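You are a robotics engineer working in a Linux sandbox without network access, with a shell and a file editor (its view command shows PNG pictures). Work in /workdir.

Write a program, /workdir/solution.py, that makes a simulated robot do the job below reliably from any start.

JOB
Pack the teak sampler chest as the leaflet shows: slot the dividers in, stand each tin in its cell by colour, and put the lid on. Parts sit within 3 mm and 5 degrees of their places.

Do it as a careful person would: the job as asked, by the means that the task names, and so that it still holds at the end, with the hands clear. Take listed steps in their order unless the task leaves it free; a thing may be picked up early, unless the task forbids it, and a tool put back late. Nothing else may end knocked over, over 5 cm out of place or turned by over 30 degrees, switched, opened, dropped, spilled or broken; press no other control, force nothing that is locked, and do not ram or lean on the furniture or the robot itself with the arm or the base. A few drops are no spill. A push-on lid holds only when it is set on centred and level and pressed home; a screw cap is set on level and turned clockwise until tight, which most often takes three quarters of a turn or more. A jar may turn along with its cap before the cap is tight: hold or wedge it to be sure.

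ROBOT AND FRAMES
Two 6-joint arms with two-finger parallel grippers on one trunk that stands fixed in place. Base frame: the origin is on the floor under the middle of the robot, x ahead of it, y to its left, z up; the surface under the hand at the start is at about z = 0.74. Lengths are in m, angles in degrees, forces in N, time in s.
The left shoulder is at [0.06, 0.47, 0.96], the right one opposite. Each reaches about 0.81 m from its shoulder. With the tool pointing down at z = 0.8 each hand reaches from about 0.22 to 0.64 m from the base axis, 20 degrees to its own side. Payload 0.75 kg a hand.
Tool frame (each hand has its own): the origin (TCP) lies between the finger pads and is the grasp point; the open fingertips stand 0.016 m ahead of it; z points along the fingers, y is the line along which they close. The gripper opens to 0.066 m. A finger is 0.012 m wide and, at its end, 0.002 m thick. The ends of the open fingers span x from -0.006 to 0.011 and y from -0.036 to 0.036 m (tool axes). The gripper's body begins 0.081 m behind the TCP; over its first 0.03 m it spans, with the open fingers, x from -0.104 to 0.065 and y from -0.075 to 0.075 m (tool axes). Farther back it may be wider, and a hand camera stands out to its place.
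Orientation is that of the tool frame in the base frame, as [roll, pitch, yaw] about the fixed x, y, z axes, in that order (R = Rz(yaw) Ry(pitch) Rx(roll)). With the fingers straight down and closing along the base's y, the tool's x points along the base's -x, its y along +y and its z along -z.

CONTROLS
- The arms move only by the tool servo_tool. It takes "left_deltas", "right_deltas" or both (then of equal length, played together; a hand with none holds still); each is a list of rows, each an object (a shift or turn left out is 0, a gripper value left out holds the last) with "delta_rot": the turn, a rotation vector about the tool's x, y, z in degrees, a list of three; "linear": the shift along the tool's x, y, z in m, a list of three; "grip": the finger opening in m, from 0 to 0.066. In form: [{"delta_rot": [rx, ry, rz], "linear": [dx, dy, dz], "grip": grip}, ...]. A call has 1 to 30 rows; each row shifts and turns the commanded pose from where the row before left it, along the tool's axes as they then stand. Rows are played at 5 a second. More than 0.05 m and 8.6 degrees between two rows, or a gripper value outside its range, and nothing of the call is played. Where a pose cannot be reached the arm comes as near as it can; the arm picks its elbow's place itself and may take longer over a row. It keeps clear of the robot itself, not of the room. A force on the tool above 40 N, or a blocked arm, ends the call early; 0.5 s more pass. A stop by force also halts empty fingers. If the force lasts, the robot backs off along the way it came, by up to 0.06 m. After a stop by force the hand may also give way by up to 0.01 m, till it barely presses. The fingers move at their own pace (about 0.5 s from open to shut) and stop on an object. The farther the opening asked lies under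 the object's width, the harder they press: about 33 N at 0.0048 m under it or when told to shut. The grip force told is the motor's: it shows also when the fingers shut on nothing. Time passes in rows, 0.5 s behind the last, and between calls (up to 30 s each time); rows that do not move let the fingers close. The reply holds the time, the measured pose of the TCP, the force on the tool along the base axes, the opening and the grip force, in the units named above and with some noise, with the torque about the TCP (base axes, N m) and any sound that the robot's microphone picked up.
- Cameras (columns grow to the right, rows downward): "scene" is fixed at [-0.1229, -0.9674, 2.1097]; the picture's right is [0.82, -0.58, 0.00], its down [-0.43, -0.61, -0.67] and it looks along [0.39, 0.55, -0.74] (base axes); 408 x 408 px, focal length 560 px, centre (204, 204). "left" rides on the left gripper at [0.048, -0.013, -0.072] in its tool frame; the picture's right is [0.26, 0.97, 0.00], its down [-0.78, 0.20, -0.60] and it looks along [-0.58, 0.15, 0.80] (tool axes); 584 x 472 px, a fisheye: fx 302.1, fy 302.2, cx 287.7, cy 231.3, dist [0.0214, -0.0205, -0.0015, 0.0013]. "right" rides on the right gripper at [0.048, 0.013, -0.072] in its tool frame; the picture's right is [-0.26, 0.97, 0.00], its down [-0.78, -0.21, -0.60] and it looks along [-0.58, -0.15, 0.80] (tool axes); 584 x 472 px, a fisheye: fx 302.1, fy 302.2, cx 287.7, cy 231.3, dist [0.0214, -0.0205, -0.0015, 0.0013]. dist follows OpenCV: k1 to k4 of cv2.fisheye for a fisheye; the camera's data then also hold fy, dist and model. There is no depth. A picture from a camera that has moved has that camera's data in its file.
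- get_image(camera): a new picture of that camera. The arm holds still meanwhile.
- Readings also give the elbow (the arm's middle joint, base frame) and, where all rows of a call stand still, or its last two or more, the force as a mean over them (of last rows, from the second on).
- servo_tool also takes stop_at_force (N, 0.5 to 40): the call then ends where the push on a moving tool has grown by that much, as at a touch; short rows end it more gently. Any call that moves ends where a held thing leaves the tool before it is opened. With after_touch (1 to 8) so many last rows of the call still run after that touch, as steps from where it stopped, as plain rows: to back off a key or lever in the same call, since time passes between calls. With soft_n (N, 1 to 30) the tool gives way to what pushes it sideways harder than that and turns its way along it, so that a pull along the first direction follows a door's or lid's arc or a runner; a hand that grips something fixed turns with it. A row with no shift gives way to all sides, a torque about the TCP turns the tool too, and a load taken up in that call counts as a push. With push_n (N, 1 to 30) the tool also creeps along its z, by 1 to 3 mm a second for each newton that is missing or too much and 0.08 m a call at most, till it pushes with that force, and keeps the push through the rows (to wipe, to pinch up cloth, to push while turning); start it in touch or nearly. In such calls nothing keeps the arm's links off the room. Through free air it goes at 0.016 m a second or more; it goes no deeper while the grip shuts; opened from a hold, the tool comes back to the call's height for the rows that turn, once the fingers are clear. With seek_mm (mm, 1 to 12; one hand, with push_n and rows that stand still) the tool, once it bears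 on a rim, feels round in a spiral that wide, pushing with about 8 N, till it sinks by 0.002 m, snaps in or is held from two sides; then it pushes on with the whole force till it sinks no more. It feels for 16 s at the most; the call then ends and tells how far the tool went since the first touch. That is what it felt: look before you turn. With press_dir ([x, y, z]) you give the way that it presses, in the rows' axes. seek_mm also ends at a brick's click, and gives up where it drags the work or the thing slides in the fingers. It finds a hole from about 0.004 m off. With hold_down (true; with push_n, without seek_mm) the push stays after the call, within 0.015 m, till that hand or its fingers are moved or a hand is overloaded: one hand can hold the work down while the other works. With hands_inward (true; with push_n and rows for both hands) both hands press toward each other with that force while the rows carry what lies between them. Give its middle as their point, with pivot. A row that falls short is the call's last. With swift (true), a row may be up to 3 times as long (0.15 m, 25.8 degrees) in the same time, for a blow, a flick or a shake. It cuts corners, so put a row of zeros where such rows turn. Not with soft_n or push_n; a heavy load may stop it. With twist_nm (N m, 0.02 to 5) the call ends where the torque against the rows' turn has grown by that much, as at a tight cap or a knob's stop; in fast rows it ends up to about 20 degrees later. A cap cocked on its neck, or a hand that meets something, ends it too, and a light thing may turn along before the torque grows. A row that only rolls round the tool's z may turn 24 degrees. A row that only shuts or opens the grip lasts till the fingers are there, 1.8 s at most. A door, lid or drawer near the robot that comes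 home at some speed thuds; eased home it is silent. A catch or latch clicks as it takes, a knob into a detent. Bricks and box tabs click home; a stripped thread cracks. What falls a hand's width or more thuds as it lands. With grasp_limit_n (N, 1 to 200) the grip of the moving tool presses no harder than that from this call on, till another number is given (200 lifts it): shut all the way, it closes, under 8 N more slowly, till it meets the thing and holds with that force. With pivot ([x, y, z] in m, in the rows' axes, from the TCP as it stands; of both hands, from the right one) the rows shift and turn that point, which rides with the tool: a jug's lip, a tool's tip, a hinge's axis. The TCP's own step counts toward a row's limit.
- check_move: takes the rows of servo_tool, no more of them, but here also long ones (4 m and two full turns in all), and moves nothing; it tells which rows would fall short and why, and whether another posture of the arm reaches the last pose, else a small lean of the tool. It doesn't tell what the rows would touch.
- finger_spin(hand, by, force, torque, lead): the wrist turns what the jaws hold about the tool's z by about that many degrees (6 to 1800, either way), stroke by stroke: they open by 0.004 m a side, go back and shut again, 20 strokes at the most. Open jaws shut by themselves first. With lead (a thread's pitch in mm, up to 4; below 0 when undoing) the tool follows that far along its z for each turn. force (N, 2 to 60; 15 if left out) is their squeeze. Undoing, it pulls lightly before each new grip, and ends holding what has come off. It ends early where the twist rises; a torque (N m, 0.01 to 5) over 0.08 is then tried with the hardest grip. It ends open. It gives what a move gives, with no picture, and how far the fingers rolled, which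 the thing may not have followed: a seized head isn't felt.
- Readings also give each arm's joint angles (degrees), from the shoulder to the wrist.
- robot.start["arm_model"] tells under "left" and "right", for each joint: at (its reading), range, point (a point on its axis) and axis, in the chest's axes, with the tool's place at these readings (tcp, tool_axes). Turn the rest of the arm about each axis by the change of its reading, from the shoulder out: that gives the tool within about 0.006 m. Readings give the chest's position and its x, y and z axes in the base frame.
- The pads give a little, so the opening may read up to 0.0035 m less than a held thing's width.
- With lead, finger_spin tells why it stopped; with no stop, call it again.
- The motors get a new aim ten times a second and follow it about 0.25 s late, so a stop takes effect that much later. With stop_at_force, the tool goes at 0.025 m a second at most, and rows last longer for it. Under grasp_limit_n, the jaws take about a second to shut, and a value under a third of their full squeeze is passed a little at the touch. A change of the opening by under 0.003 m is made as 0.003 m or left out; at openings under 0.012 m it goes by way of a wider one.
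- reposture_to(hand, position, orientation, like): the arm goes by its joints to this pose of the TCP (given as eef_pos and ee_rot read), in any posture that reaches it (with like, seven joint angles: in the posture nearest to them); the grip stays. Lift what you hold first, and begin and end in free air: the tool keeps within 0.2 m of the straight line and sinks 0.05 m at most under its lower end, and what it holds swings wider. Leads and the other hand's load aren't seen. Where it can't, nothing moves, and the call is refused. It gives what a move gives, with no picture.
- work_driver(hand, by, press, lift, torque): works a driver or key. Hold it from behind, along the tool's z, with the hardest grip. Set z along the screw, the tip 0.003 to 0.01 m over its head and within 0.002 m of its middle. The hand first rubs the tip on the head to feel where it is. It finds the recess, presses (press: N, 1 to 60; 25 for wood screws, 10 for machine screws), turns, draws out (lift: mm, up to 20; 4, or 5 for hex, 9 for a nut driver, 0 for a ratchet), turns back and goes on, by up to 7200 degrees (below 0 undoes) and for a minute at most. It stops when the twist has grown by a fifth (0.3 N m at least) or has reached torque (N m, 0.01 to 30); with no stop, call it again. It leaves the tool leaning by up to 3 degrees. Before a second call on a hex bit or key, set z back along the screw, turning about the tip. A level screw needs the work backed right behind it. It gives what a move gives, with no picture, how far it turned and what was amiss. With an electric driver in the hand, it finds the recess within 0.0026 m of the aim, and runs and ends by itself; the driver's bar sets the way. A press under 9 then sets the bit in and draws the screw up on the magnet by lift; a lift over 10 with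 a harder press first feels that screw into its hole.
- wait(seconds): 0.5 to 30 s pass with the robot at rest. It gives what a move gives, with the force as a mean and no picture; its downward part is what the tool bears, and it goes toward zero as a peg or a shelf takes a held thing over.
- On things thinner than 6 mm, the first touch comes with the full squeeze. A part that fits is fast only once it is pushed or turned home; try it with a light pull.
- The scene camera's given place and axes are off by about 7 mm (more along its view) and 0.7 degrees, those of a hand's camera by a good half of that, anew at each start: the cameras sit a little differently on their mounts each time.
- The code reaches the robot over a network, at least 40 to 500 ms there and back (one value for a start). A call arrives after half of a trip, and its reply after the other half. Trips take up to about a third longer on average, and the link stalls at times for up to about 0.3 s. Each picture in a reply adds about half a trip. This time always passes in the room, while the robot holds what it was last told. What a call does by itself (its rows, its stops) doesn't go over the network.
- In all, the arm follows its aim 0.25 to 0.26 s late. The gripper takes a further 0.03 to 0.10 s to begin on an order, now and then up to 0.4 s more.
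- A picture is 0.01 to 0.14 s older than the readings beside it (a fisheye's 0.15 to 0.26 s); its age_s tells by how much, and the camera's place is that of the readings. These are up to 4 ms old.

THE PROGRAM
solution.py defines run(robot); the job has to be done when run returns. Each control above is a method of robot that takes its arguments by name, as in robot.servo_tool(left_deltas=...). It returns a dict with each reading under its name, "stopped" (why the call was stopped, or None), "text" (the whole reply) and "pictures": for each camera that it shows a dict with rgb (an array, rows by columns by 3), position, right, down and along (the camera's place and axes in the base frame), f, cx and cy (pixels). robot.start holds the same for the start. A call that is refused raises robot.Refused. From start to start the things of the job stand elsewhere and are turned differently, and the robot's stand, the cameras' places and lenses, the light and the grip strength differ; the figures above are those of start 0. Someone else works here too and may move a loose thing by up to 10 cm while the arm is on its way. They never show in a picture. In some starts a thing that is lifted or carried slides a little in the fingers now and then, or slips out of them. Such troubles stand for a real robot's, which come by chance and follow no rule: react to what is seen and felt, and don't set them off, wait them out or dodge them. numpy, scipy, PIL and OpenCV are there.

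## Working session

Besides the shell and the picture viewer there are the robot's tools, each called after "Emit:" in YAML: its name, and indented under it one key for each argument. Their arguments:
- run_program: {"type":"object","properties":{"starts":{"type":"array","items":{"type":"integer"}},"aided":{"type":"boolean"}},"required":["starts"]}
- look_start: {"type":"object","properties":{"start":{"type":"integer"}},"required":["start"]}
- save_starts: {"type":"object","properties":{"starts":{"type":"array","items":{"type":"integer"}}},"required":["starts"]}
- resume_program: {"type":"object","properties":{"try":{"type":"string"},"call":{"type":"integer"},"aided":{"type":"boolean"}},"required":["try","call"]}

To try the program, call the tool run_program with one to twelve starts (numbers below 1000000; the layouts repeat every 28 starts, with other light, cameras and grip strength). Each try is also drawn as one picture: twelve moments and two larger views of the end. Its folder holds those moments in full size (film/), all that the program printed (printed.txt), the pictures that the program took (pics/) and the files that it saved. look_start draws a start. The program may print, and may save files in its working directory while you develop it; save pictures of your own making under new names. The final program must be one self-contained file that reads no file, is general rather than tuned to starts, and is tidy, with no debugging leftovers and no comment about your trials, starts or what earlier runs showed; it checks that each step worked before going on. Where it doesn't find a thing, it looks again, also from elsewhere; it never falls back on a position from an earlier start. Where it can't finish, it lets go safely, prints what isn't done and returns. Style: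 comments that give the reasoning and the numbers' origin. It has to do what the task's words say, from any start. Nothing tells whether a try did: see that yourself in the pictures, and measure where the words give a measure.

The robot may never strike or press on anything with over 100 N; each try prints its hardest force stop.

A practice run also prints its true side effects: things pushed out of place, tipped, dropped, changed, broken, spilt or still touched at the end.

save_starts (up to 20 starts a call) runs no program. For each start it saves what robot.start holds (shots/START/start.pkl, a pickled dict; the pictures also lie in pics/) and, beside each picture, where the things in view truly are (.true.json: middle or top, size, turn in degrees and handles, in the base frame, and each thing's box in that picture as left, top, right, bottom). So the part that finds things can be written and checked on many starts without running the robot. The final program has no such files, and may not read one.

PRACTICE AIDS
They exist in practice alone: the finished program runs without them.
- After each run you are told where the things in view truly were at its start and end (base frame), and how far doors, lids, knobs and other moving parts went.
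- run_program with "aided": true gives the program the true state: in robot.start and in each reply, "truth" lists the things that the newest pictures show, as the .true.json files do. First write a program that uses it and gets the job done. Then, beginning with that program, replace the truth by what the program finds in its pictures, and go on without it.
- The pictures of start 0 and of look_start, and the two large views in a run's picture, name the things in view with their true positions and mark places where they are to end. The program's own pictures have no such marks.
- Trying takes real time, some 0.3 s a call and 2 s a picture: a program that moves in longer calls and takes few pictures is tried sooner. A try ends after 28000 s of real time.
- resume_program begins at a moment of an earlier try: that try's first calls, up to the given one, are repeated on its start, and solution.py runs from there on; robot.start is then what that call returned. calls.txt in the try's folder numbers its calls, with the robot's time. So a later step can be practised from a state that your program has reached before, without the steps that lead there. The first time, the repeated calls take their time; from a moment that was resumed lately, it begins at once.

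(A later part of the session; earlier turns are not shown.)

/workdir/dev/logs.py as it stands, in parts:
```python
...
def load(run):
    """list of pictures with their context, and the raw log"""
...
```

```bash
cd /workdir; python3 dev/shots.py 025_start80 "[298,300,306,310,317,353,369,408,479]" 3 0.75; cat > dev/truth_of.py <<'EOF'
# truth_of.py RUN "true name" from to
import sys,pickle
R=[x for x in pickle.load(open(f'/workdir/runs/{sys.argv[1]}/log.pkl','rb')) if x[0]!='note'];last=None
for c in range(int(sys.argv[3]),min(len(R),int(sys.argv[4]))):
    T=[(t['centre'],t['tilt'],t['yaw']) for t in R[c][2].get('truth',[]) if t['name']==sys.argv[2]]
    if R[c][0]=='get_image' and T and T!=last: print(c,*T,end='; ');last=T
print()
EOF
python3 dev/truth_of.py 025_start80 "jasmine tin" 290 480;  python3 dev/truth_of.py 025_start80 "teak lid" 630 720;python3 dev/truth_of.py 025_start80 "teak chest" 290 720
```

```text
294 ([0.613, -0.326, 0.773], 0, -30.0); 306 ([0.613, -0.327, 0.854], 0, -29.0); 309 ([0.281, -0.01, 0.859], 15, -1.0); 312 ([0.283, -0.008, 0.823], 14, -1.0); 314 ([0.282, -0.01, 0.814], 15, -1.0); 317 ([0.288, -0.006, 0.809], 33, -5.0); 319 ([0.287, -0.007, 0.871], 33, -5.0); 321 ([0.28, -0.006, 0.872], 34, -5.0); 324 ([0.282, -0.007, 0.872], 35, -5.0); 332 ([0.306, -0.255, 0.769], 0, 52.0); 353 ([0.306, -0.252, 0.859], 1, 53.0); 355 ([0.285, -0.005, 0.852], 4, 56.0); 358 ([0.286, -0.004, 0.816], 5, 57.0); 360 ([0.284, -0.007, 0.805], 6, 57.0); 363 ([0.286, -0.003, 0.783], 6, 57.0); 369 ([0.286, -0.003, 0.783], 5, 57.0); 372 ([0.287, -0.002, 0.782], 4, 57.0); 376 ([0.287, -0.003, 0.782], 4, 57.0); 378 ([0.287, -0.003, 0.782], 3, 57.0); 381 ([0.288, -0.003, 0.782], 2, 56.0); 383 ([0.287, -0.003, 0.781], 1, 56.0); 386 ([0.288, -0.003, 0.784], 1, 56.0); 388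 ([0.287, -0.003, 0.781], 1, 56.0); 391 ([0.287, -0.002, 0.786], 1, 56.0); 393 ([0.286, -0.003, 0.781], 1, 56.0); 396 ([0.288, -0.002, 0.787], 2, 56.0); 398 ([0.287, -0.003, 0.781], 1, 56.0); 401 ([0.288, -0.002, 0.785], 1, 56.0); 403 ([0.287, -0.004, 0.781], 1, 56.0); 406 ([0.288, -0.002, 0.786], 1, 56.0); 408 ([0.287, -0.004, 0.781], 1, 56.0); 411 ([0.285, -0.006, 0.853], 1, 56.0); 413 ([0.285, -0.004, 0.853], 2, 57.0); 416 ([0.284, -0.005, 0.816], 3, 56.0); 418 ([0.284, -0.006, 0.809], 3, 56.0); 421 ([0.285, -0.005, 0.782], 2, 56.0); 423 ([0.286, -0.004, 0.783], 2, 56.0); 425 ([0.286, -0.004, 0.782], 2, 56.0); 428 ([0.286, -0.005, 0.787], 2, 56.0); 430 ([0.286, -0.004, 0.786], 2, 56.0); 432 ([0.286, -0.005, 0.782], 2, 56.0); 435 ([0.285, -0.004, 0.789], 2, 56.0); 437 ([0.284, -0.006, 0.782], 2, 56.0); 440 ([0.286, -0.006, 0.785], 2, 56.0); 442 ([0.286, -0.007, 0.782], 2, 56.0); 445 ([0.287, -0.002, 0.786], 2, 56.0); 447 ([0.285, -0.004, 0.787], 2, 57.0); 449 ([0.285, -0.006, 0.782], 3, 57.0); 452 ([0.286, -0.003, 0.787], 2, 57.0); 454 ([0.286, -0.004, 0.782], 2, 56.0); 457 ([0.286, -0.004, 0.856], 2, 56.0); 459 ([0.285, -0.005, 0.856], 3, 56.0); 462 ([0.283, -0.004, 0.82], 4, 57.0); 464 ([0.283, -0.007, 0.81], 4, 56.0); 467 ([0.285, -0.004, 0.783], 2, 56.0); 469 ([0.285, -0.004, 0.782], 2, 56.0); 472 ([0.284, -0.004, 0.785], 2, 56.0); 474 ([0.283, -0.005, 0.782], 2, 56.0); 479 ([0.283, -0.006, 0.781], 0, 56.0); 
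630 ([0.317, -0.011, 0.857], 3, -89.0); 633 ([0.316, -0.01, 0.827], 3, -89.0); 634 ([0.316, -0.009, 0.826], 3, -89.0); 639 ([0.311, -0.004, 0.811], 0, -89.0); 664 ([0.264, 0.336, 0.913], 2, 1.0); 668 ([0.263, 0.336, 0.913], 2, 1.0); 670 ([0.311, 0.0, 0.856], 0, -89.0); 673 ([0.316, -0.006, 0.857], 3, -89.0); 676 ([0.315, -0.006, 0.826], 4, -89.0); 682 ([0.31, -0.002, 0.811], 0, -89.0); 688 ([0.263, 0.333, 0.916], 2, 1.0); 692 ([0.263, 0.334, 0.916], 2, 1.0); 694 ([0.309, 0.001, 0.858], 0, -89.0); 697 ([0.314, -0.005, 0.857], 3, -89.0); 700 ([0.315, -0.005, 0.825], 4, -89.0); 706 ([0.308, 0.0, 0.811], 0, -89.0); 
294 ([0.312, -0.005, 0.764], 0, -89.0); 639 ([0.311, -0.003, 0.764], 0, -89.0); 682 ([0.31, -0.002, 0.764], 0, -89.0); 688 ([0.31, -0.001, 0.764], 0, -89.0); 706 ([0.308, 0.0, 0.764], 0, -89.0); 
```

View /workdir/out/t.png

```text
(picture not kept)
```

```bash
cd /workdir; cat > dev/inhand.py <<'EOF'
# inhand.py GLOB... : error of a held tin's estimate over the chest (mm, in the chest's axes) and its tilt error
import sys,glob,pickle,numpy as np,collections
np.set_printoptions(suppress=True,linewidth=200,precision=1)
TR={'yellow tin':'ginger tin','black tin':'smoked tin','red tin':'rosella tin','blue tin':'oolong tin','white tin':'jasmine tin','green tin':'pandan tin'}
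E=collections.defaultdict(list)
for g in sys.argv[1:]:
  for d in sorted(glob.glob(f'/workdir/runs/{g}')):
    truth={};per=collections.defaultdict(list)
    for n,kw,r in pickle.load(open(d+'/log.pkl','rb')):
        if n=='get_image': truth={t['name']:t for t in r.get('truth',[])}
        if n=='note' and kw['name']=='state' and 'teak chest' in truth and 'chest' in kw['where']:
            for name,tn in TR.items():
                if kw['parent'].get(name) in ('left','right') and tn in truth and name in kw['where']:
                    c,t=truth['teak chest'],truth[tn];C,T=kw['where']['chest'],kw['where'][name]
                    rel=np.array(t['centre'])-c['centre']+(0,0,.024)
                    if np.hypot(*rel[:2])>.08 or rel[2]>.09: continue
                    est=T[:3,3]+.029*T[:3,2]-C[:3,3]
                    per[name].append([*((est-rel)*1000),t['tilt'],kw['call']])
    for name,v in per.items():
        v=np.array(v);E[name].append((np.median(v[:,2]),np.median(np.hypot(v[:,0],v[:,1])),v[:,3].max(),len(v),d[-11:]))
for name,v in E.items():
    a=np.array([x[:4] for x in v]);print(name,len(v),'dz mean/sd',a[:,0].mean().round(2),a[:,0].std().round(2),'xy',a[:,1].mean().round(2),'tilt',a[:,2].mean().round(1),'n',a[:,3].mean().round(1))
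    print('    ',[(x[4],round(float(x[0]),1),round(float(x[1]),1),int(x[2]),x[3]) for x in v if abs(x[0])>1.7 or x[1]>1.8 or x[2]>3])
EOF
python3 dev/inhand.py '021*' '022*' '023*' '025*'; cat dev/tinset.py dev/tineval.py
```

```text
yellow tin 32 dz mean/sd 0.57 0.41 xy 0.92 tilt 1.3 n 6.2
     [('025_start76', 2.4, 1.7, 1, 4)]
black tin 32 dz mean/sd 0.29 0.28 xy 0.71 tilt 1.2 n 6.6
     []
red tin 32 dz mean/sd 0.68 0.34 xy 0.86 tilt 1.4 n 6.0
     [('023_start58', 0.4, 1.2, 4, 11), ('025_start80', 0.9, 1.9, 2, 8)]
blue tin 32 dz mean/sd 0.32 0.23 xy 0.73 tilt 1.0 n 6.1
     []
white tin 32 dz mean/sd 0.65 0.41 xy 0.76 tilt 2.2 n 8.4
     [('025_start71', 0.6, 2.4, 1, 10), ('025_start76', 1.9, 1.4, 1, 11), ('025_start80', 1.8, 1.0, 33, 59)]
green tin 32 dz mean/sd 0.55 0.24 xy 0.93 tilt 1.2 n 6.6
     [('025_start71', 0.6, 2.9, 4, 31)]
# collects in-hand pictures of tins with the pose that the later inspection implies
from shots import *
import glob
S=[]
for d in sorted(sum([glob.glob('/workdir/runs/'+g) for g in sys.argv[1].split(',')],[])):
    run=d.split('/')[-1];F=frames(run);hist={}
    for c,f in F.items():
        if 'state' not in f: continue
        kw=f['state']
        for k in TINS:
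            if k not in kw['known']: hist.pop(k,0);continue
            if kw['parent'][k]==f['h']: hist.setdefault(k,[]).append(f)
            elif kw['parent'][k]=='chest' and k in hist:
                fs=hist.pop(k);s=fs[-1]['state'];h=s['parent'][k];C=inv(s['where']['chest']);T=C@s['where'][k]
                if abs(T[2,3]-.012)>.004: continue
                true=T.copy();true[:3,3]=np.r_[kw['value'][k][:2,3],12*MM]
                held=inv(C@s['where'][h])@true
                for g in (fs[0],fs[-1]):
                    S.append(dict(run=run,name=k,f={x:g[x] for x in ('raw','h','state','call')},held=held,last=g is fs[-1]))
pickle.dump(S,open('/tmp/tinset.pkl','wb'));print(len(S))
from shots import *
import lib
S=pickle.load(open('/tmp/tinset.pkl','rb'))
def make(col,c,r=22.5):
    if not c: return Shape(turned(col,(21.5,0),(21.5,46)),turned(col,(r,46),(r,58)))
    return Shape(turned(col,(21.5,0),(21.5,46)),turned(col,(r,46),(r,58-c),(r-c,58)))
for c in eval(sys.argv[1]):
    R={};shapes={}
    for e in [e for e in S if e["last"]]:
        v,w=view_of(e['f']);n=e['name'];sh=shapes.setdefault(n,make(PARTS[n].shape.stuff[0],c))
        T=w.between(v.camera,n)[0];top=apply(T,[0,0,.058]);ray=top/np.linalg.norm(top)
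        true=(apply(w.between(v.camera,e['f']['h'])[0]@e['held'],[0,0,.058])-top)@ray
        row=[]
        for d in (-1.5,1.5):
            s=fit(v,sh,pose(ray*(true+d*MM))@T,spread(1.5,.4),w.scene(v.camera,[n]))
            row+=[((apply(s.pose,[0,0,.058])-top)@ray-true)/MM,s.share] if s else [np.nan]*2
        R.setdefault(n,[]).append(row)
    print('chamfer',c)
    for n,r in R.items():
        r=np.array(r);print(f'  {n:11}',np.nanpercentile(r[:,[0,2]],[2,16,50,84,98]),'two minima',(abs(r[:,0]-r[:,2])>1).sum(),'of',len(r),'share',np.nanpercentile(r[:,1],[2,50]))
```

```bash
cd /workdir; cat > dev/widers.py <<'EOF'
# widers.py GLOB... : each wider fit on a held tin, with the true tilt then
import sys,glob,pickle
TR={'yellow tin':'ginger tin','black tin':'smoked tin','red tin':'rosella tin','blue tin':'oolong tin','white tin':'jasmine tin','green tin':'pandan tin'}
import numpy as np
for g in sys.argv[1:]:
  for d in sorted(glob.glob(f'/workdir/runs/{g}')):
    truth={};pend=[]
    for n,kw,r in pickle.load(open(d+'/log.pkl','rb')):
        if n=='get_image': truth={t['name']:t for t in r.get('truth',[])}
        if n!='note': continue
        if kw['name']=='phase' and kw['text'].startswith('    wider') and ' tin ' in kw['text']: pend.append(kw['text'][10:])
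        if kw['name']=='state':
            for t in pend:
                name=t[:t.index(' tin')+4]
                if kw['parent'].get(name) in ('left','right'):
                    print(d[-11:],kw['call'],t,'own' if kw['parent'][name]==kw['camera'][0] else 'other','est tilt',np.degrees(np.arccos(kw['where'][name][2,2].clip(-1,1))).round(),'true',truth.get(TR[name],{}).get('tilt'))
            pend=[]
EOF
python3 dev/widers.py '020*' '021*' '022*' '023*' '024*' '025*'; python3 dev/story.py '025_start71' hw 375 725 | grep -v "hover 29\|hover 0 " | cut -c1-140 | head -120
```

```text
020_start47 623 white tin 0.07 0.89 [ 2.3  0.7  4.8  0.8 -0.8  0.8] own est tilt 2.0 true 2
020_start48 161 yellow tin 0.06 0.90 [ 3.9  1.4  5.5 -0.5  0.2  0.4] own est tilt 2.0 true 1
020_start53 455 red tin 0.50 0.87 [ 5.5  6.5 -0.9  7.2 -6.8 -0.2] own est tilt 10.0 true 10
020_start53 463 red tin 0.35 0.57 [  5.6   4.1   8.5  11.1 -12.7   2. ] own est tilt 15.0 true 24
022_start60 345 green tin 0.84 0.86 [-0.8  0.3 -4.1  0.3  0.5 -0.3] own est tilt 0.0 true 1
023_start60 320 red tin 0.13 0.91 [ -0.7   0.  -10.2   0.    0.6   0.4] own est tilt 0.0 true 0
023_start60 428 green tin 0.81 0.82 [-1.2 -0.1 -2.5  0.   0.9  0.1] own est tilt 1.0 true 0
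023_start64 263 red tin 0.29 0.81 [ 0.5  0.8 -5.8  0.7 -0.3 -1. ] own est tilt 1.0 true 1
023_start66 259 red tin 0.67 0.67 [-1.4 -0.3 -3.1 -0.3  1.3  0.3] own est tilt 0.0 true 0
023_start66 281 blue tin 0.96 0.96 [-0.   0.1 -5.   0.1 -0.1 -0.4] own est tilt 0.0 true 1
024_start67 304 black tin 0.76 0.74 [-0.5 -3.3  1.4 -3.6 -0.4  0.2] other est tilt 35.0 true 36
024_start70 428 white tin 0.10 0.91 [-1.6 -0.  -4.1  0.   1.4 -0.3] own est tilt 0.0 true 0
025_start76 274 blue tin 0.97 0.97 [-0.7 -0.3 -6.2 -0.3  0.7  0.1] own est tilt 1.0 true 0
025_start80 214 black tin 0.00 0.94 [-0.7  0.2 -6.6  0.1  0.5  0.1] own est tilt 1.0 true 0
025_start80 306 white tin 0.55 0.59 [ 11.8   1.7  -0.3   1.6 -14.    0.4] own est tilt 15.0 true 0
== 025_start71
377   final [] bla[ 0.3 -2.5  0.2]
377 pick black tin left lean 0 
391   gripped 43.7 of 45.1 miss 2.2 0.4
394   hover -0.2 entry [-1.29  3.31] [ 0.33  0.09 -0.17] miss [1.29 3.31]
396   hover 5.0 entry [0.56 0.2 ] [ 0.13  0.24 -0.03] miss [0.56 0.2 ]
398   dipped to 0.0: -0.2 [-0.2  0.8 -0.3]
403   final [] yel[-1.4 -0.9 -0.2] bla[ 0.4 -0.6  0.1]
403 pick red tin right lean 16 
406     see white tin (0.35, 53)
408     see white tin (0.21, 39)
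412   gripped 43.9 of 45.0 miss 1.7 0.4
414 carry red tin
420   hover 6.2 entry [-0.74  1.14] [0.01 0.25 0.08] miss [0.74 1.14]
422   dipped to 35.6: 32.3 [-0.2 -1.7 31.9]
425   hover 5.0 entry [-1.98 -1.65] [-0.26  0.31  0.08] miss [1.98 1.65]
427   hover 5.4 entry [0.69 0.64] [ 0.18 -0.25 -0.01] miss [0.69 0.64]
429   dipped to 0.0: 0.7 [-2.1  1.4  0.4]
432   hover 4.8 entry [-0.38  0.01] [ 0.03  0.17 -0.01] miss [0.38 0.01]
434   dipped to 0.0: 0.6 [-0.4  0.2  0.6]
439   final [] red[ 0.3  0.8 -0.1] yel[-1.3 -1.2 -0.2]
439 pick yellow tin left lean 0 
448   gripped 43.7 of 45.1 miss 2.3 0.6
451   hover 2.6 entry [2.5 1.4] [ 0.57 -0.44  0.13] miss [2.5 1.4]
453   hover 4.7 entry [-0.18  1.34] [ 0.13 -0.13  0.1 ] miss [0.18 1.34]
455   hover 3.0 entry [0.87 0.23] [-0.02 -0.02  0.08] miss [0.87 0.23]
457   dipped to 0.0: 0.5 [-0.4 -0.4  0.4]
462   final [] yel[-0.7 -0.1  0.2]
462 pick blue tin right lean 0 
474   gripped 44.4 of 45.0 miss 0.9 0.3
476 carry blue tin
481   hover 0.8 entry [ 1.29 -0.17] [-0.01 -0.06 -0.03] miss [1.29 0.17]
483   dipped to 35.6: 30.4 [ 0.5  0.7 30.2]
486   hover 1.9 entry [0.13 0.  ] [ 0.02 -0.15 -0.1 ] miss [0.13 0.  ]
488   dipped to 0.0: 0.2 [-0.2  0.6  0.1]
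493   final [] blu[-0.6  0.6 -0.1]
493 pick white tin right lean 0 
501   gripped 43.9 of 45.1 miss 1.1 0.3
503 carry white tin
508   hover 7.5 entry [-3.32  0.27] [-0.17  0.21  0.2 ] miss [3.32 0.27]
510   hover 5.9 entry [-0.64 -1.42] [-0.17 -0.31 -0.01] miss [0.64 1.42]
512   dipped to 35.6: 32.6 [ 2.2 -0.  32.3]
515   hover 4.6 entry [ 0.98 -0.89] [ 0.36  0.79 -0.01] miss [0.98 0.89]
517   hover 0.3 entry [-0.04  1.01] [-0.02 -0.66 -0.02] miss [0.04 1.01]
519   hover 2.5 entry [ 0.28 -0.21] [-0.22 -0.64  0.11] miss [0.28 0.21]
521   dipped to 0.0: 0.9 [-0.7  0.2  0.5]
526   final [] whi[-0.8  2.4  0.3]
526 pick white tin left lean 8 
535   gripped 43.7 of 45.1 miss 1.1 0.6
538   hover 2.1 entry [-0.23 -0.86] [-0.02 -0.02 -0.01] miss [0.23 0.86]
540   hover 2.3 entry [-0.21 -0.68] [-0.02 -0.04 -0.01] miss [0.21 0.68]
542   dipped to 0.0: 0.2 [ 0.4 -0.3  0.2]
547   final [] whi[-0.3 -1.1  0.3]
547 pick green tin right lean 0 
556   gripped 44.2 of 44.9 miss 1.2 0.2
558 carry green tin
563   hover 3.7 entry [0.7  1.35] [ 0.01 -0.07  0.23] miss [0.7  1.35]
565   dipped to 35.6: 32.0 [-0.6  0.3 31.9]
568     wider chest 0.78 0.79 [ 0.8  1.6 -1.3  1.8 -0.5  0.1]
568   hover 4.0 entry [-2.66 -1.02] [-0.02  2.07 -0.05] miss [2.66 1.02]
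570   hover 3.5 entry [-0.18  0.03] [ 0.24  0.55 -0.27] miss [0.18 0.03]
572   dipped to 0.0: 3.7 [-1.8  0.9  3.2]
575     wider chest 0.75 0.75 [ 0.8  1.9 -1.8  1.3 -0.5  0.1]
575   hover 5.8 entry [-3.16 -1.01] [-0.01  1.42 -0.12] miss [3.16 1.01]
577   hover 5.3 entry [-0.4   1.22] [-0.13  0.25 -0.12] miss [0.4  1.22]
579   hover 5.0 entry [0.06 1.45] [ 0.03  0.25 -0.05] miss [0.06 1.45]
581   hover 4.9 entry [-0.23  0.39] [-0.11  0.43  0.02] miss [0.23 0.39]
583   dipped to 0.0: 2.9 [-1.   3.4  2.7]
586   hover 5.2 entry [1.7  0.46] [-0.03  0.2  -0.12] miss [1.7  0.46]
588   hover 5.4 entry [1.3  0.37] [ 0.01  0.38 -0.11] miss [1.3  0.37]
590   hover 4.5 entry [-0.48 -0.54] [-0.03  0.73 -0.14] miss [0.48 0.54]
592   dipped to 0.0: 3.8 [-1.   0.9  3.2]
595     wider chest 0.66 0.71 [-0.4  1.9  3.   2.2  0.1  0.1]
595   hover 1.4 entry [-1.82 -0.99] [0.41 2.02 0.07] miss [1.82 0.99]
597   hover 2.8 entry [-1.19 -0.84] [-0.04  0.44 -0.02] miss [1.19 0.84]
599   dipped to 3.8: 1.2 [ 1.6 -1.9  0.7]
602   hover 6.2 entry [-3.54 -0.14] [-0.06  0.69 -0.23] miss [3.54 0.14]
604   hover 3.1 entry [ 0.47 -0.24] [-0.24  0.04 -0.5 ] miss [0.47 0.24]
606   dipped to 0.0: 1.6 [-0.9  1.1  1.4]
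609   hover 4.3 entry [-0.12  0.36] [-0.04  0.42 -0.26] miss [0.12 0.36]
611   dipped to 0.0: 0.7 [-1.   0.1  0.3]
616     wider chest 0.71 0.74 [-1.  -1.5 -5.6 -4.1 -0.2  0.2]
616   final [] gre[0.3 2.6 0.3]
616 pick green tin right lean 0 
618   hover 30 [-1.5 -0.5 50.7  0.8  0.7  0.1]
620   hover 30 [ 0.3 -0.5 -2.3  0.3 -0.4  0.5]
624   gripped 43.7 of 44.9 miss 1.1 0.3
627   hover 7.8 entry [ 2.21 -0.81] [ 0.73 -0.18  0.38] miss [2.21 0.81]
629     wider chest 0.70 0.70 [-0.5 -1.6  1.1 -0.7  1.   0.2]
629   hover 4.6 entry [2.14 0.23] [-1.06 -0.97 -0.  ] miss [2.14 0.23]
631   hover 1.3 entry [2.19 1.8 ] [ 0.7  -0.49  0.08] miss [2.19 1.8 ]
633   hover 6.9 entry [-0.58 -1.03] [-0.86  0.09  0.09] miss [0.58 1.03]
635   dipped to 0.0: 2.0 [-0.3 -0.   1.5]
640   final [] gre[-2.5 -0.1  0. ]
640 pick green tin left lean 0 
649   gripped 43.7 of 44.9 miss 1.6 0.8
652   hover 0.7 entry [-0.65  3.58] [ 0.53 -0.23  0.04] miss [0.65 3.58]
654   hover 5.1 entry [-1.74  1.88] [0.49 0.23 0.12] miss [1.74 1.88]
656   hover 5.5 entry [ 0.34 -0.29] [ 0.09 -0.07  0.08] miss [0.34 0.29]
658   dipped to 0.0: -0.1 [ 0.   0.2 -0.1]
663   final [] gre[-0.4  0.3  0. ]
663 search lid
669     spotted lid [0.575 0.441 0.745] True 0 0.85 158
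669 pick lid left lean 0 
674   hover 31 [-1.  -2.6 52.1  0.6  0.1  0.3]
676   hover 31 [-1.  -3.9 -3.6  0.4  0.3 -0. ]
679   hover 31 [-1.4 -1.5 -0.5  0.3  0.1  0. ]
690   gripped 21.4 of 22.2 miss 1.4 0.3
692 carry lid
695   hover 48 [-6.1  8.1 -2.   2.3  1.6  0.1]
698   hover 48 [ 0.1 -0.2 -3.4 -0.4 -0.  -0.2]
698   hover 18 [-1.1  1.2 26.5 -0.4 -0.  -0.2]
701   hover 18 [ 0.2  1.9 -1.1 -0.2 -0.4 -0.2]
704   hover 18 [-1.9 -0.2 -3.4 -0.2 -0.6  0.1]
707   hover 18 [ 1.   0.7 -1.1 -0.2  0.1 -0.1]
713   down 0.2 [-0.9 -1.3 -0.1]
717   pressed 2.9 [-0.5 -0.2  2.1]
721   final [] lid[2.4 0.9 1.8]
```

```bash
cd /workdir; for r in 021 022 023 025; do python3 dev/story.py "$r*" | grep "wider chest\|^==" | awk '/^==/{r=$2;next}{print r,$0}' | cut -c1-110; done; python3 dev/truth_of.py 025_start71 "teak chest" 540 725;  python3 dev/truth_of.py 025_start71 "pandan tin" 556 665; python3 - <<'EOF'
import pickle,numpy as np
np.set_printoptions(suppress=True,linewidth=200,precision=1)
for n,kw,r in pickle.load(open('/workdir/runs/025_start71/log.pkl','rb')):
    if n=='servo_tool': last=r
    if n=='note' and kw['name']=='state' and 558<=kw['call']<=640:
        print(kw['call'],np.degrees(kw['joints']['right']),'play',np.degrees(kw['value']['right','play']).round(2),'off',np.degrees(kw['value']['right','offset']),'chest tilt',np.degrees(kw['where']['chest'][2,:2]),'F',last['right_contact_force'])
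EOF
```

```text
021_start51 184     wider chest 0.37 0.56 [ 4.6 -4.1 -0.3 -0.2  0.1  2.7]
021_start51 188     wider chest 0.30 0.56 [ 5.2 -4.3 -0.4 -0.1  0.1  2.1]
021_start51 208     wider chest 0.15 0.59 [13.3  6.6 -4.4 -0.  -0.6  9.3]
022_start58 165     wider chest 0.77 0.78 [-2.9 -1.3  0.2  0.1 -0.  -0. ]
022_start58 182     wider chest 0.61 0.62 [-3.2 -1.9 -0.4 -0.3  0.6 -0.1]
022_start58 198     wider chest 0.69 0.70 [-2.5 -1.   0.   0.2 -0.3 -0.1]
022_start58 207     wider chest 0.58 0.58 [-4.5 -2.5 -0.2 -0.3  0.6  0.2]
022_start58 211     wider chest 0.40 0.58 [-4.7 -1.8 -0.2 -0.2  0.1  0.1]
022_start58 221     wider chest 0.81 0.80 [-2.2 -1.1 -0.   0.1 -0.2 -0.2]
022_start58 227     wider chest 0.71 0.72 [-3.4 -1.8 -0.3  0.1 -0.1 -0.2]
022_start58 232     wider chest 0.42 0.53 [-6.6 -3.2 -0.4 -0.3  0.5  0.1]
022_start58 235     wider chest 0.45 0.53 [-6.  -3.6 -0.2 -0.2  0.1  0.2]
022_start58 239     wider chest 0.39 0.54 [-6.4 -3.3  0.1 -0.1  0.  -0.3]
022_start58 252     wider chest 0.22 0.51 [-8.6 -4.3 -0.1 -0.   0.  -0.4]
022_start58 276     wider chest 0.77 0.76 [-7.  -1.3  4.2  0.   0.1  0. ]
022_start58 672     wider chest 0.33 0.67 [12.2  7.9 -0.3  0.4 -0.3 -0.5]
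022_start58 814     wider chest 0.63 0.63 [ 5.7  5.9 -0.2 -0.   0.   0.4]
022_start58 837     wider chest 0.37 0.69 [14.4 10.2 -0.5  1.6  0.   4. ]
022_start59 110     wider chest 0.63 0.63 [-0.8 -0.3 -7.  -0.1  0.4  0. ]
022_start59 111     wider chest 0.67 0.67 [-0.8 -1.1  3.6 -0.1 -0.3  0.1]
022_start59 114     wider chest 0.61 0.61 [ 2.4  1.   3.6 -0.1 -0.6 -0.1]
023_start64 72     wider chest 0.71 0.75 [ 0.9 -0.2 -0.  -2.  -0.  -0.1]
023_start64 73     wider chest 0.70 0.71 [-0.5 -0.7  0.3  1.6  0.1 -0.2]
025_start71 568     wider chest 0.78 0.79 [ 0.8  1.6 -1.3  1.8 -0.5  0.1]
025_start71 575     wider chest 0.75 0.75 [ 0.8  1.9 -1.8  1.3 -0.5  0.1]
025_start71 595     wider chest 0.66 0.71 [-0.4  1.9  3.   2.2  0.1  0.1]
025_start71 616     wider chest 0.71 0.74 [-1.  -1.5 -5.6 -4.1 -0.2  0.2]
025_start71 629     wider chest 0.70 0.70 [-0.5 -1.6  1.1 -0.7  1.   0.2]
025_start72 374     wider chest 0.65 0.67 [-0.2  1.5  0.9  1.5  0.1  0.1]
025_start77 183     wider chest 0.82 0.81 [ 0.3 -1.1 -1.5 -1.5 -0.3  0.2]
025_start77 188     wider chest 0.73 0.73 [ 0.9  1.6  2.1  1.6 -0.1 -0. ]
025_start78 328     wider chest 0.56 0.56 [ 0.   2.2  0.1  1.8 -0.   0.2]
025_start78 339     wider chest 0.65 0.66 [-0.2  0.5 -0.1 -1.9  0.1 -0.1]
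540 ([0.328, -0.001, 0.764], 0, -89.0); 712 ([0.327, 0.0, 0.764], 0, -89.0); 716 ([0.328, -0.001, 0.764], 0, -89.0); 
558 ([0.516, -0.139, 0.852], 0, -125.0); 560 ([0.303, -0.054, 0.856], 0, -117.0); 563 ([0.303, -0.053, 0.82], 1, -117.0); 565 ([0.303, -0.054, 0.813], 1, -117.0); 568 ([0.302, -0.055, 0.783], 1, -117.0); 570 ([0.304, -0.054, 0.782], 2, -117.0); 572 ([0.304, -0.054, 0.782], 2, -118.0); 575 ([0.302, -0.055, 0.782], 3, -118.0); 577 ([0.304, -0.053, 0.782], 3, -118.0); 581 ([0.304, -0.054, 0.782], 3, -118.0); 583 ([0.305, -0.055, 0.781], 0, -119.0); 586 ([0.305, -0.053, 0.783], 1, -120.0); 588 ([0.305, -0.053, 0.784], 1, -120.0); 590 ([0.304, -0.055, 0.782], 1, -120.0); 592 ([0.304, -0.055, 0.781], 0, -120.0); 595 ([0.302, -0.056, 0.785], 1, -120.0); 597 ([0.302, -0.055, 0.788], 3, -120.0); 599 ([0.301, -0.057, 0.782], 3, -120.0); 602 ([0.301, -0.054, 0.786], 4, -120.0); 604 ([0.304, -0.055, 0.784], 4, -120.0); 606 ([0.304, -0.055, 0.782], 4, -121.0); 609 ([0.304, -0.054, 0.786], 4, -120.0); 611 ([0.303, -0.055, 0.782], 4, -120.0); 616 ([0.305, -0.055, 0.781], 0, -121.0); 627 ([0.306, -0.053, 0.786], 2, -122.0); 629 ([0.304, -0.052, 0.784], 1, -122.0); 631 ([0.304, -0.053, 0.781], 1, -122.0); 633 ([0.303, -0.052, 0.786], 1, -122.0); 635 ([0.302, -0.053, 0.781], 0, -123.0); 652 ([0.301, -0.052, 0.782], 1, -122.0); 654 ([0.301, -0.055, 0.786], 0, -122.0); 656 ([0.303, -0.057, 0.787], 1, -122.0); 658 ([0.302, -0.055, 0.781], 0, -122.0); 
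558 [35.7 50.7 43.3  1.  85.9 -5.3] play [-0.   0.   0.   0.1 -0.   0. ] off [ 1.  -0.   0.  -1.3  0.2  2.2] chest tilt [0.  0.2] F [-1.6, -2.1, -6.4]
560 [59.5 30.2 79.8  0.7 69.3 11.3] play [-0.   0.   0.  -0.1 -0.1  0. ] off [ 1.  -0.   0.  -1.3  0.2  2.2] chest tilt [0.  0.2] F [6.5, 10.8, -0.6]
563 [59.6 33.1 82.3  0.4 63.8 11.5] play [ 0.   0.  -0.  -0.  -0.1 -0. ] off [ 1.  -0.   0.  -1.3  0.2  2.2] chest tilt [0.  0.2] F [1.3, 1.7, 3.4]
565 [59.6 34.  82.2  0.4 63.7 11.5] play [-0.  -0.  -0.   0.  -0.1 -0. ] off [ 1.  -0.   0.1 -1.3  0.2  2.2] chest tilt [0.  0.2] F [-0.5, 0.3, 2.7]
568 [59.6 36.5 84.2  0.4 59.  11.8] play [-0.  -0.  -0.   0.2  0.  -0. ] off [ 1.  -0.   0.1 -1.3  0.2  2.2] chest tilt [0.4 1.8] F [-5.6, -8.2, 1.8]
570 [60.2 36.  85.2 -1.6 57.3 13.5] play [-0.1 -0.1 -0.   0.5  0.1 -0.1] off [ 1.  -0.   0.1 -1.3  0.2  2.2] chest tilt [0.4 2.2] F [5.9, 10.3, -3.1]
572 [60.3 36.1 85.2 -1.7 57.1 13.6] play [-0.1 -0.1 -0.1  0.5  0.1 -0.1] off [ 1.  -0.   0.1 -1.3  0.2  2.2] chest tilt [0.5 2.2] F [-2.9, -5.2, 6.0]
575 [60.8 35.8 85.7 -2.8 56.9 14.5] play [-0.  -0.1 -0.1  0.5  0.1 -0. ] off [ 1.  -0.   0.1 -1.3  0.2  2.2] chest tilt [0.8 3.4] F [4.2, 7.5, -3.9]
577 [61.3 35.7 85.9 -4.3 55.9 15.9] play [-0.  -0.1 -0.1  0.5  0.1 -0.1] off [ 1.  -0.   0.1 -1.3  0.2  2.2] chest tilt [0.7 3.6] F [5.5, 9.4, -2.8]
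579 [61.3 35.4 86.5 -4.5 55.2 16. ] play [-0.1 -0.1 -0.1  0.5  0.1 -0.1] off [ 1.  -0.   0.1 -1.3  0.2  2.2] chest tilt [0.6 3.6] F [4.4, 10.3, -2.6]
581 [61.3 35.2 86.9 -4.6 54.9 16. ] play [-0.1 -0.  -0.1  0.5  0.1 -0.1] off [ 1.  -0.   0.1 -1.3  0.2  2.2] chest tilt [0.5 3.7] F [4.9, 9.0, -2.8]
583 [61.1 35.4 87.  -4.8 54.6 16. ] play [-0.1 -0.  -0.   0.4  0.  -0.1] off [ 1.  -0.   0.1 -1.3  0.2  2.2] chest tilt [0.4 3.6] F [-4.9, -10.9, 8.5]
586 [61.4 35.1 87.  -5.3 54.5 16.8] play [-0.  -0.  -0.   0.4  0.1 -0.1] off [ 1.  -0.   0.1 -1.3  0.2  2.2] chest tilt [0.4 3.7] F [4.4, 8.8, -2.2]
588 [61.4 35.1 87.1 -5.3 54.5 16.8] play [-0.1  0.  -0.   0.4  0.1 -0.1] off [ 1.  -0.   0.1 -1.3  0.2  2.2] chest tilt [0.3 3.7] F [4.3, 8.6, -3.4]
590 [61.5 35.1 87.4 -5.4 54.4 16.9] play [-0.1 -0.  -0.1  0.6  0.2 -0.2] off [ 1.  -0.   0.1 -1.3  0.2  2.2] chest tilt [0.3 3.8] F [4.0, 7.3, -3.1]
592 [61.4 35.1 87.7 -5.5 53.9 17. ] play [-0.1 -0.  -0.1  0.7  0.3 -0.2] off [ 1.  -0.   0.1 -1.3  0.2  2.2] chest tilt [0.2 3.9] F [1.4, 2.0, 8.2]
595 [62.1 34.1 88.9 -6.7 53.3 18.1] play [-0.1  0.1  0.   0.7  0.3 -0.2] off [ 1.  -0.   0.1 -1.3  0.2  2.2] chest tilt [0.2 5.8] F [3.7, 6.5, -3.3]
597 [62.9 33.3 89.8 -9.1 52.4 20.4] play [-0.1  0.1  0.   0.7  0.3 -0.1] off [ 1.  -0.   0.1 -1.3  0.2  2.2] chest tilt [-0.1  6.1] F [5.3, 9.2, -3.3]
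599 [62.9 34.  89.9 -9.2 52.2 20.6] play [-0.1  0.1  0.   0.8  0.4 -0.2] off [ 1.  -0.   0.1 -1.3  0.2  2.2] chest tilt [-0.3  6.3] F [-0.2, -0.6, 5.6]
602 [ 63.4  33.1  90.8 -10.2  50.7  21.9] play [-0.1 -0.  -0.   1.   0.5 -0.2] off [ 1.  -0.1  0.1 -1.3  0.2  2.2] chest tilt [-0.5  6.6] F [-4.6, -8.4, 1.7]
604 [ 63.4  33.5  90.7 -11.1  50.5  22.7] play [-0.1  0.  -0.   0.8  0.5 -0.2] off [ 1.  -0.1  0.1 -1.3  0.2  2.2] chest tilt [-0.6  6.7] F [-0.7, 1.2, 2.5]
606 [ 63.4  33.6  90.8 -11.3  50.4  22.9] play [-0.1  0.  -0.   0.8  0.5 -0.2] off [ 1.  -0.1  0.1 -1.3  0.2  2.2] chest tilt [-0.6  6.7] F [-2.9, -6.6, 5.6]
609 [ 63.5  32.8  91.5 -11.5  49.5  22.9] play [-0.1  0.1  0.   0.9  0.5 -0.2] off [ 1.  -0.1  0.1 -1.3  0.2  2.2] chest tilt [-0.8  6.8] F [-3.8, -8.0, 1.9]
611 [ 63.5  33.2  91.6 -11.5  49.4  22.8] play [-0.1  0.1  0.   1.   0.6 -0.3] off [ 1.  -0.1  0.1 -1.3  0.2  2.2] chest tilt [-0.8  6.9] F [-1.8, -4.8, 4.6]
616 [61.5 34.4 70.   0.7 75.2 -0.1] play [ 0.  -0.1 -0.1 -1.1 -0.5 -0. ] off [ 1.  -0.1  0.1 -1.3  0.2  2.2] chest tilt [-0.6  2.4] F [-5.6, -9.7, -1.4]
618 [ 59.4  30.2  78.9   1.2  71.8 -78.7] play [-0.  -0.1 -0.1 -0.2 -0.1 -0. ] off [ 1.  -0.1  0.1 -1.3  0.2  2.2] chest tilt [-0.6  2.2] F [5.4, 9.5, -0.2]
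620 [ 60.   34.   83.1   0.   63.5 -77.7] play [-0.  -0.  -0.  -0.2 -0.1 -0. ] off [ 1.  -0.1  0.1 -1.3  0.2  2.2] chest tilt [-0.6  2.1] F [1.8, 0.9, 4.3]
622 [ 59.7  36.7  84.4   0.3  59.3 -77.3] play [-0.  -0.  -0.  -0.4 -0.3 -0. ] off [ 1.  -0.1  0.1 -1.3  0.1  2.2] chest tilt [-0.4  1.8] F [1.2, 2.3, 3.4]
627 [ 60.1  34.8  86.8  -0.8  56.3 -77. ] play [-0.1 -0.2 -0.1 -0.4 -0.5 -0.2] off [ 1.  -0.1  0.2 -1.2  0.   2.2] chest tilt [-0.3  1.7] F [4.9, 8.1, -2.1]
629 [ 60.6  35.7  85.6  -1.5  57.6 -76. ] play [-0.1 -0.1 -0.  -0.4 -0.3 -0.1] off [ 1.  -0.1  0.2 -1.2  0.   2.2] chest tilt [-1.1  1. ] F [-4.2, -9.6, -0.4]
631 [ 60.   35.6  86.3  -0.1  56.7 -77.3] play [-0.1 -0.1  0.  -0.3 -0.5 -0.2] off [ 1.  -0.1  0.2 -1.2  0.   2.2] chest tilt [-0.7  0.8] F [5.5, 10.3, -2.8]
633 [ 60.2  35.4  85.7  -0.1  58.  -77.1] play [-0.  -0.1 -0.1 -0.5 -0.1 -0.1] off [ 1.  -0.1  0.2 -1.2  0.   2.2] chest tilt [-1.   0.8] F [0.0, -1.8, -5.3]
635 [ 60.2  36.   85.6  -0.1  57.9 -77.1] play [-0.  -0.1 -0.1 -0.6  0.1 -0.1] off [ 1.  -0.1  0.2 -1.2  0.   2.2] chest tilt [-1.2  0.8] F [0.0, 0.9, 7.4]
640 [61.7 34.9 68.9  1.6 76.  -0.4] play [-0.  -0.1 -0.1  0.  -0.5  0. ] off [ 1.  -0.1  0.2 -1.2  0.   2.2] chest tilt [-0.9  0.6] F [-4.7, -10.6, -0.9]
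```

```bash
cd /workdir; python3 dev/shots.py 025_start71 "[565,568,575,583,595,611]" 3 0.85
```

```text
(no output)
```

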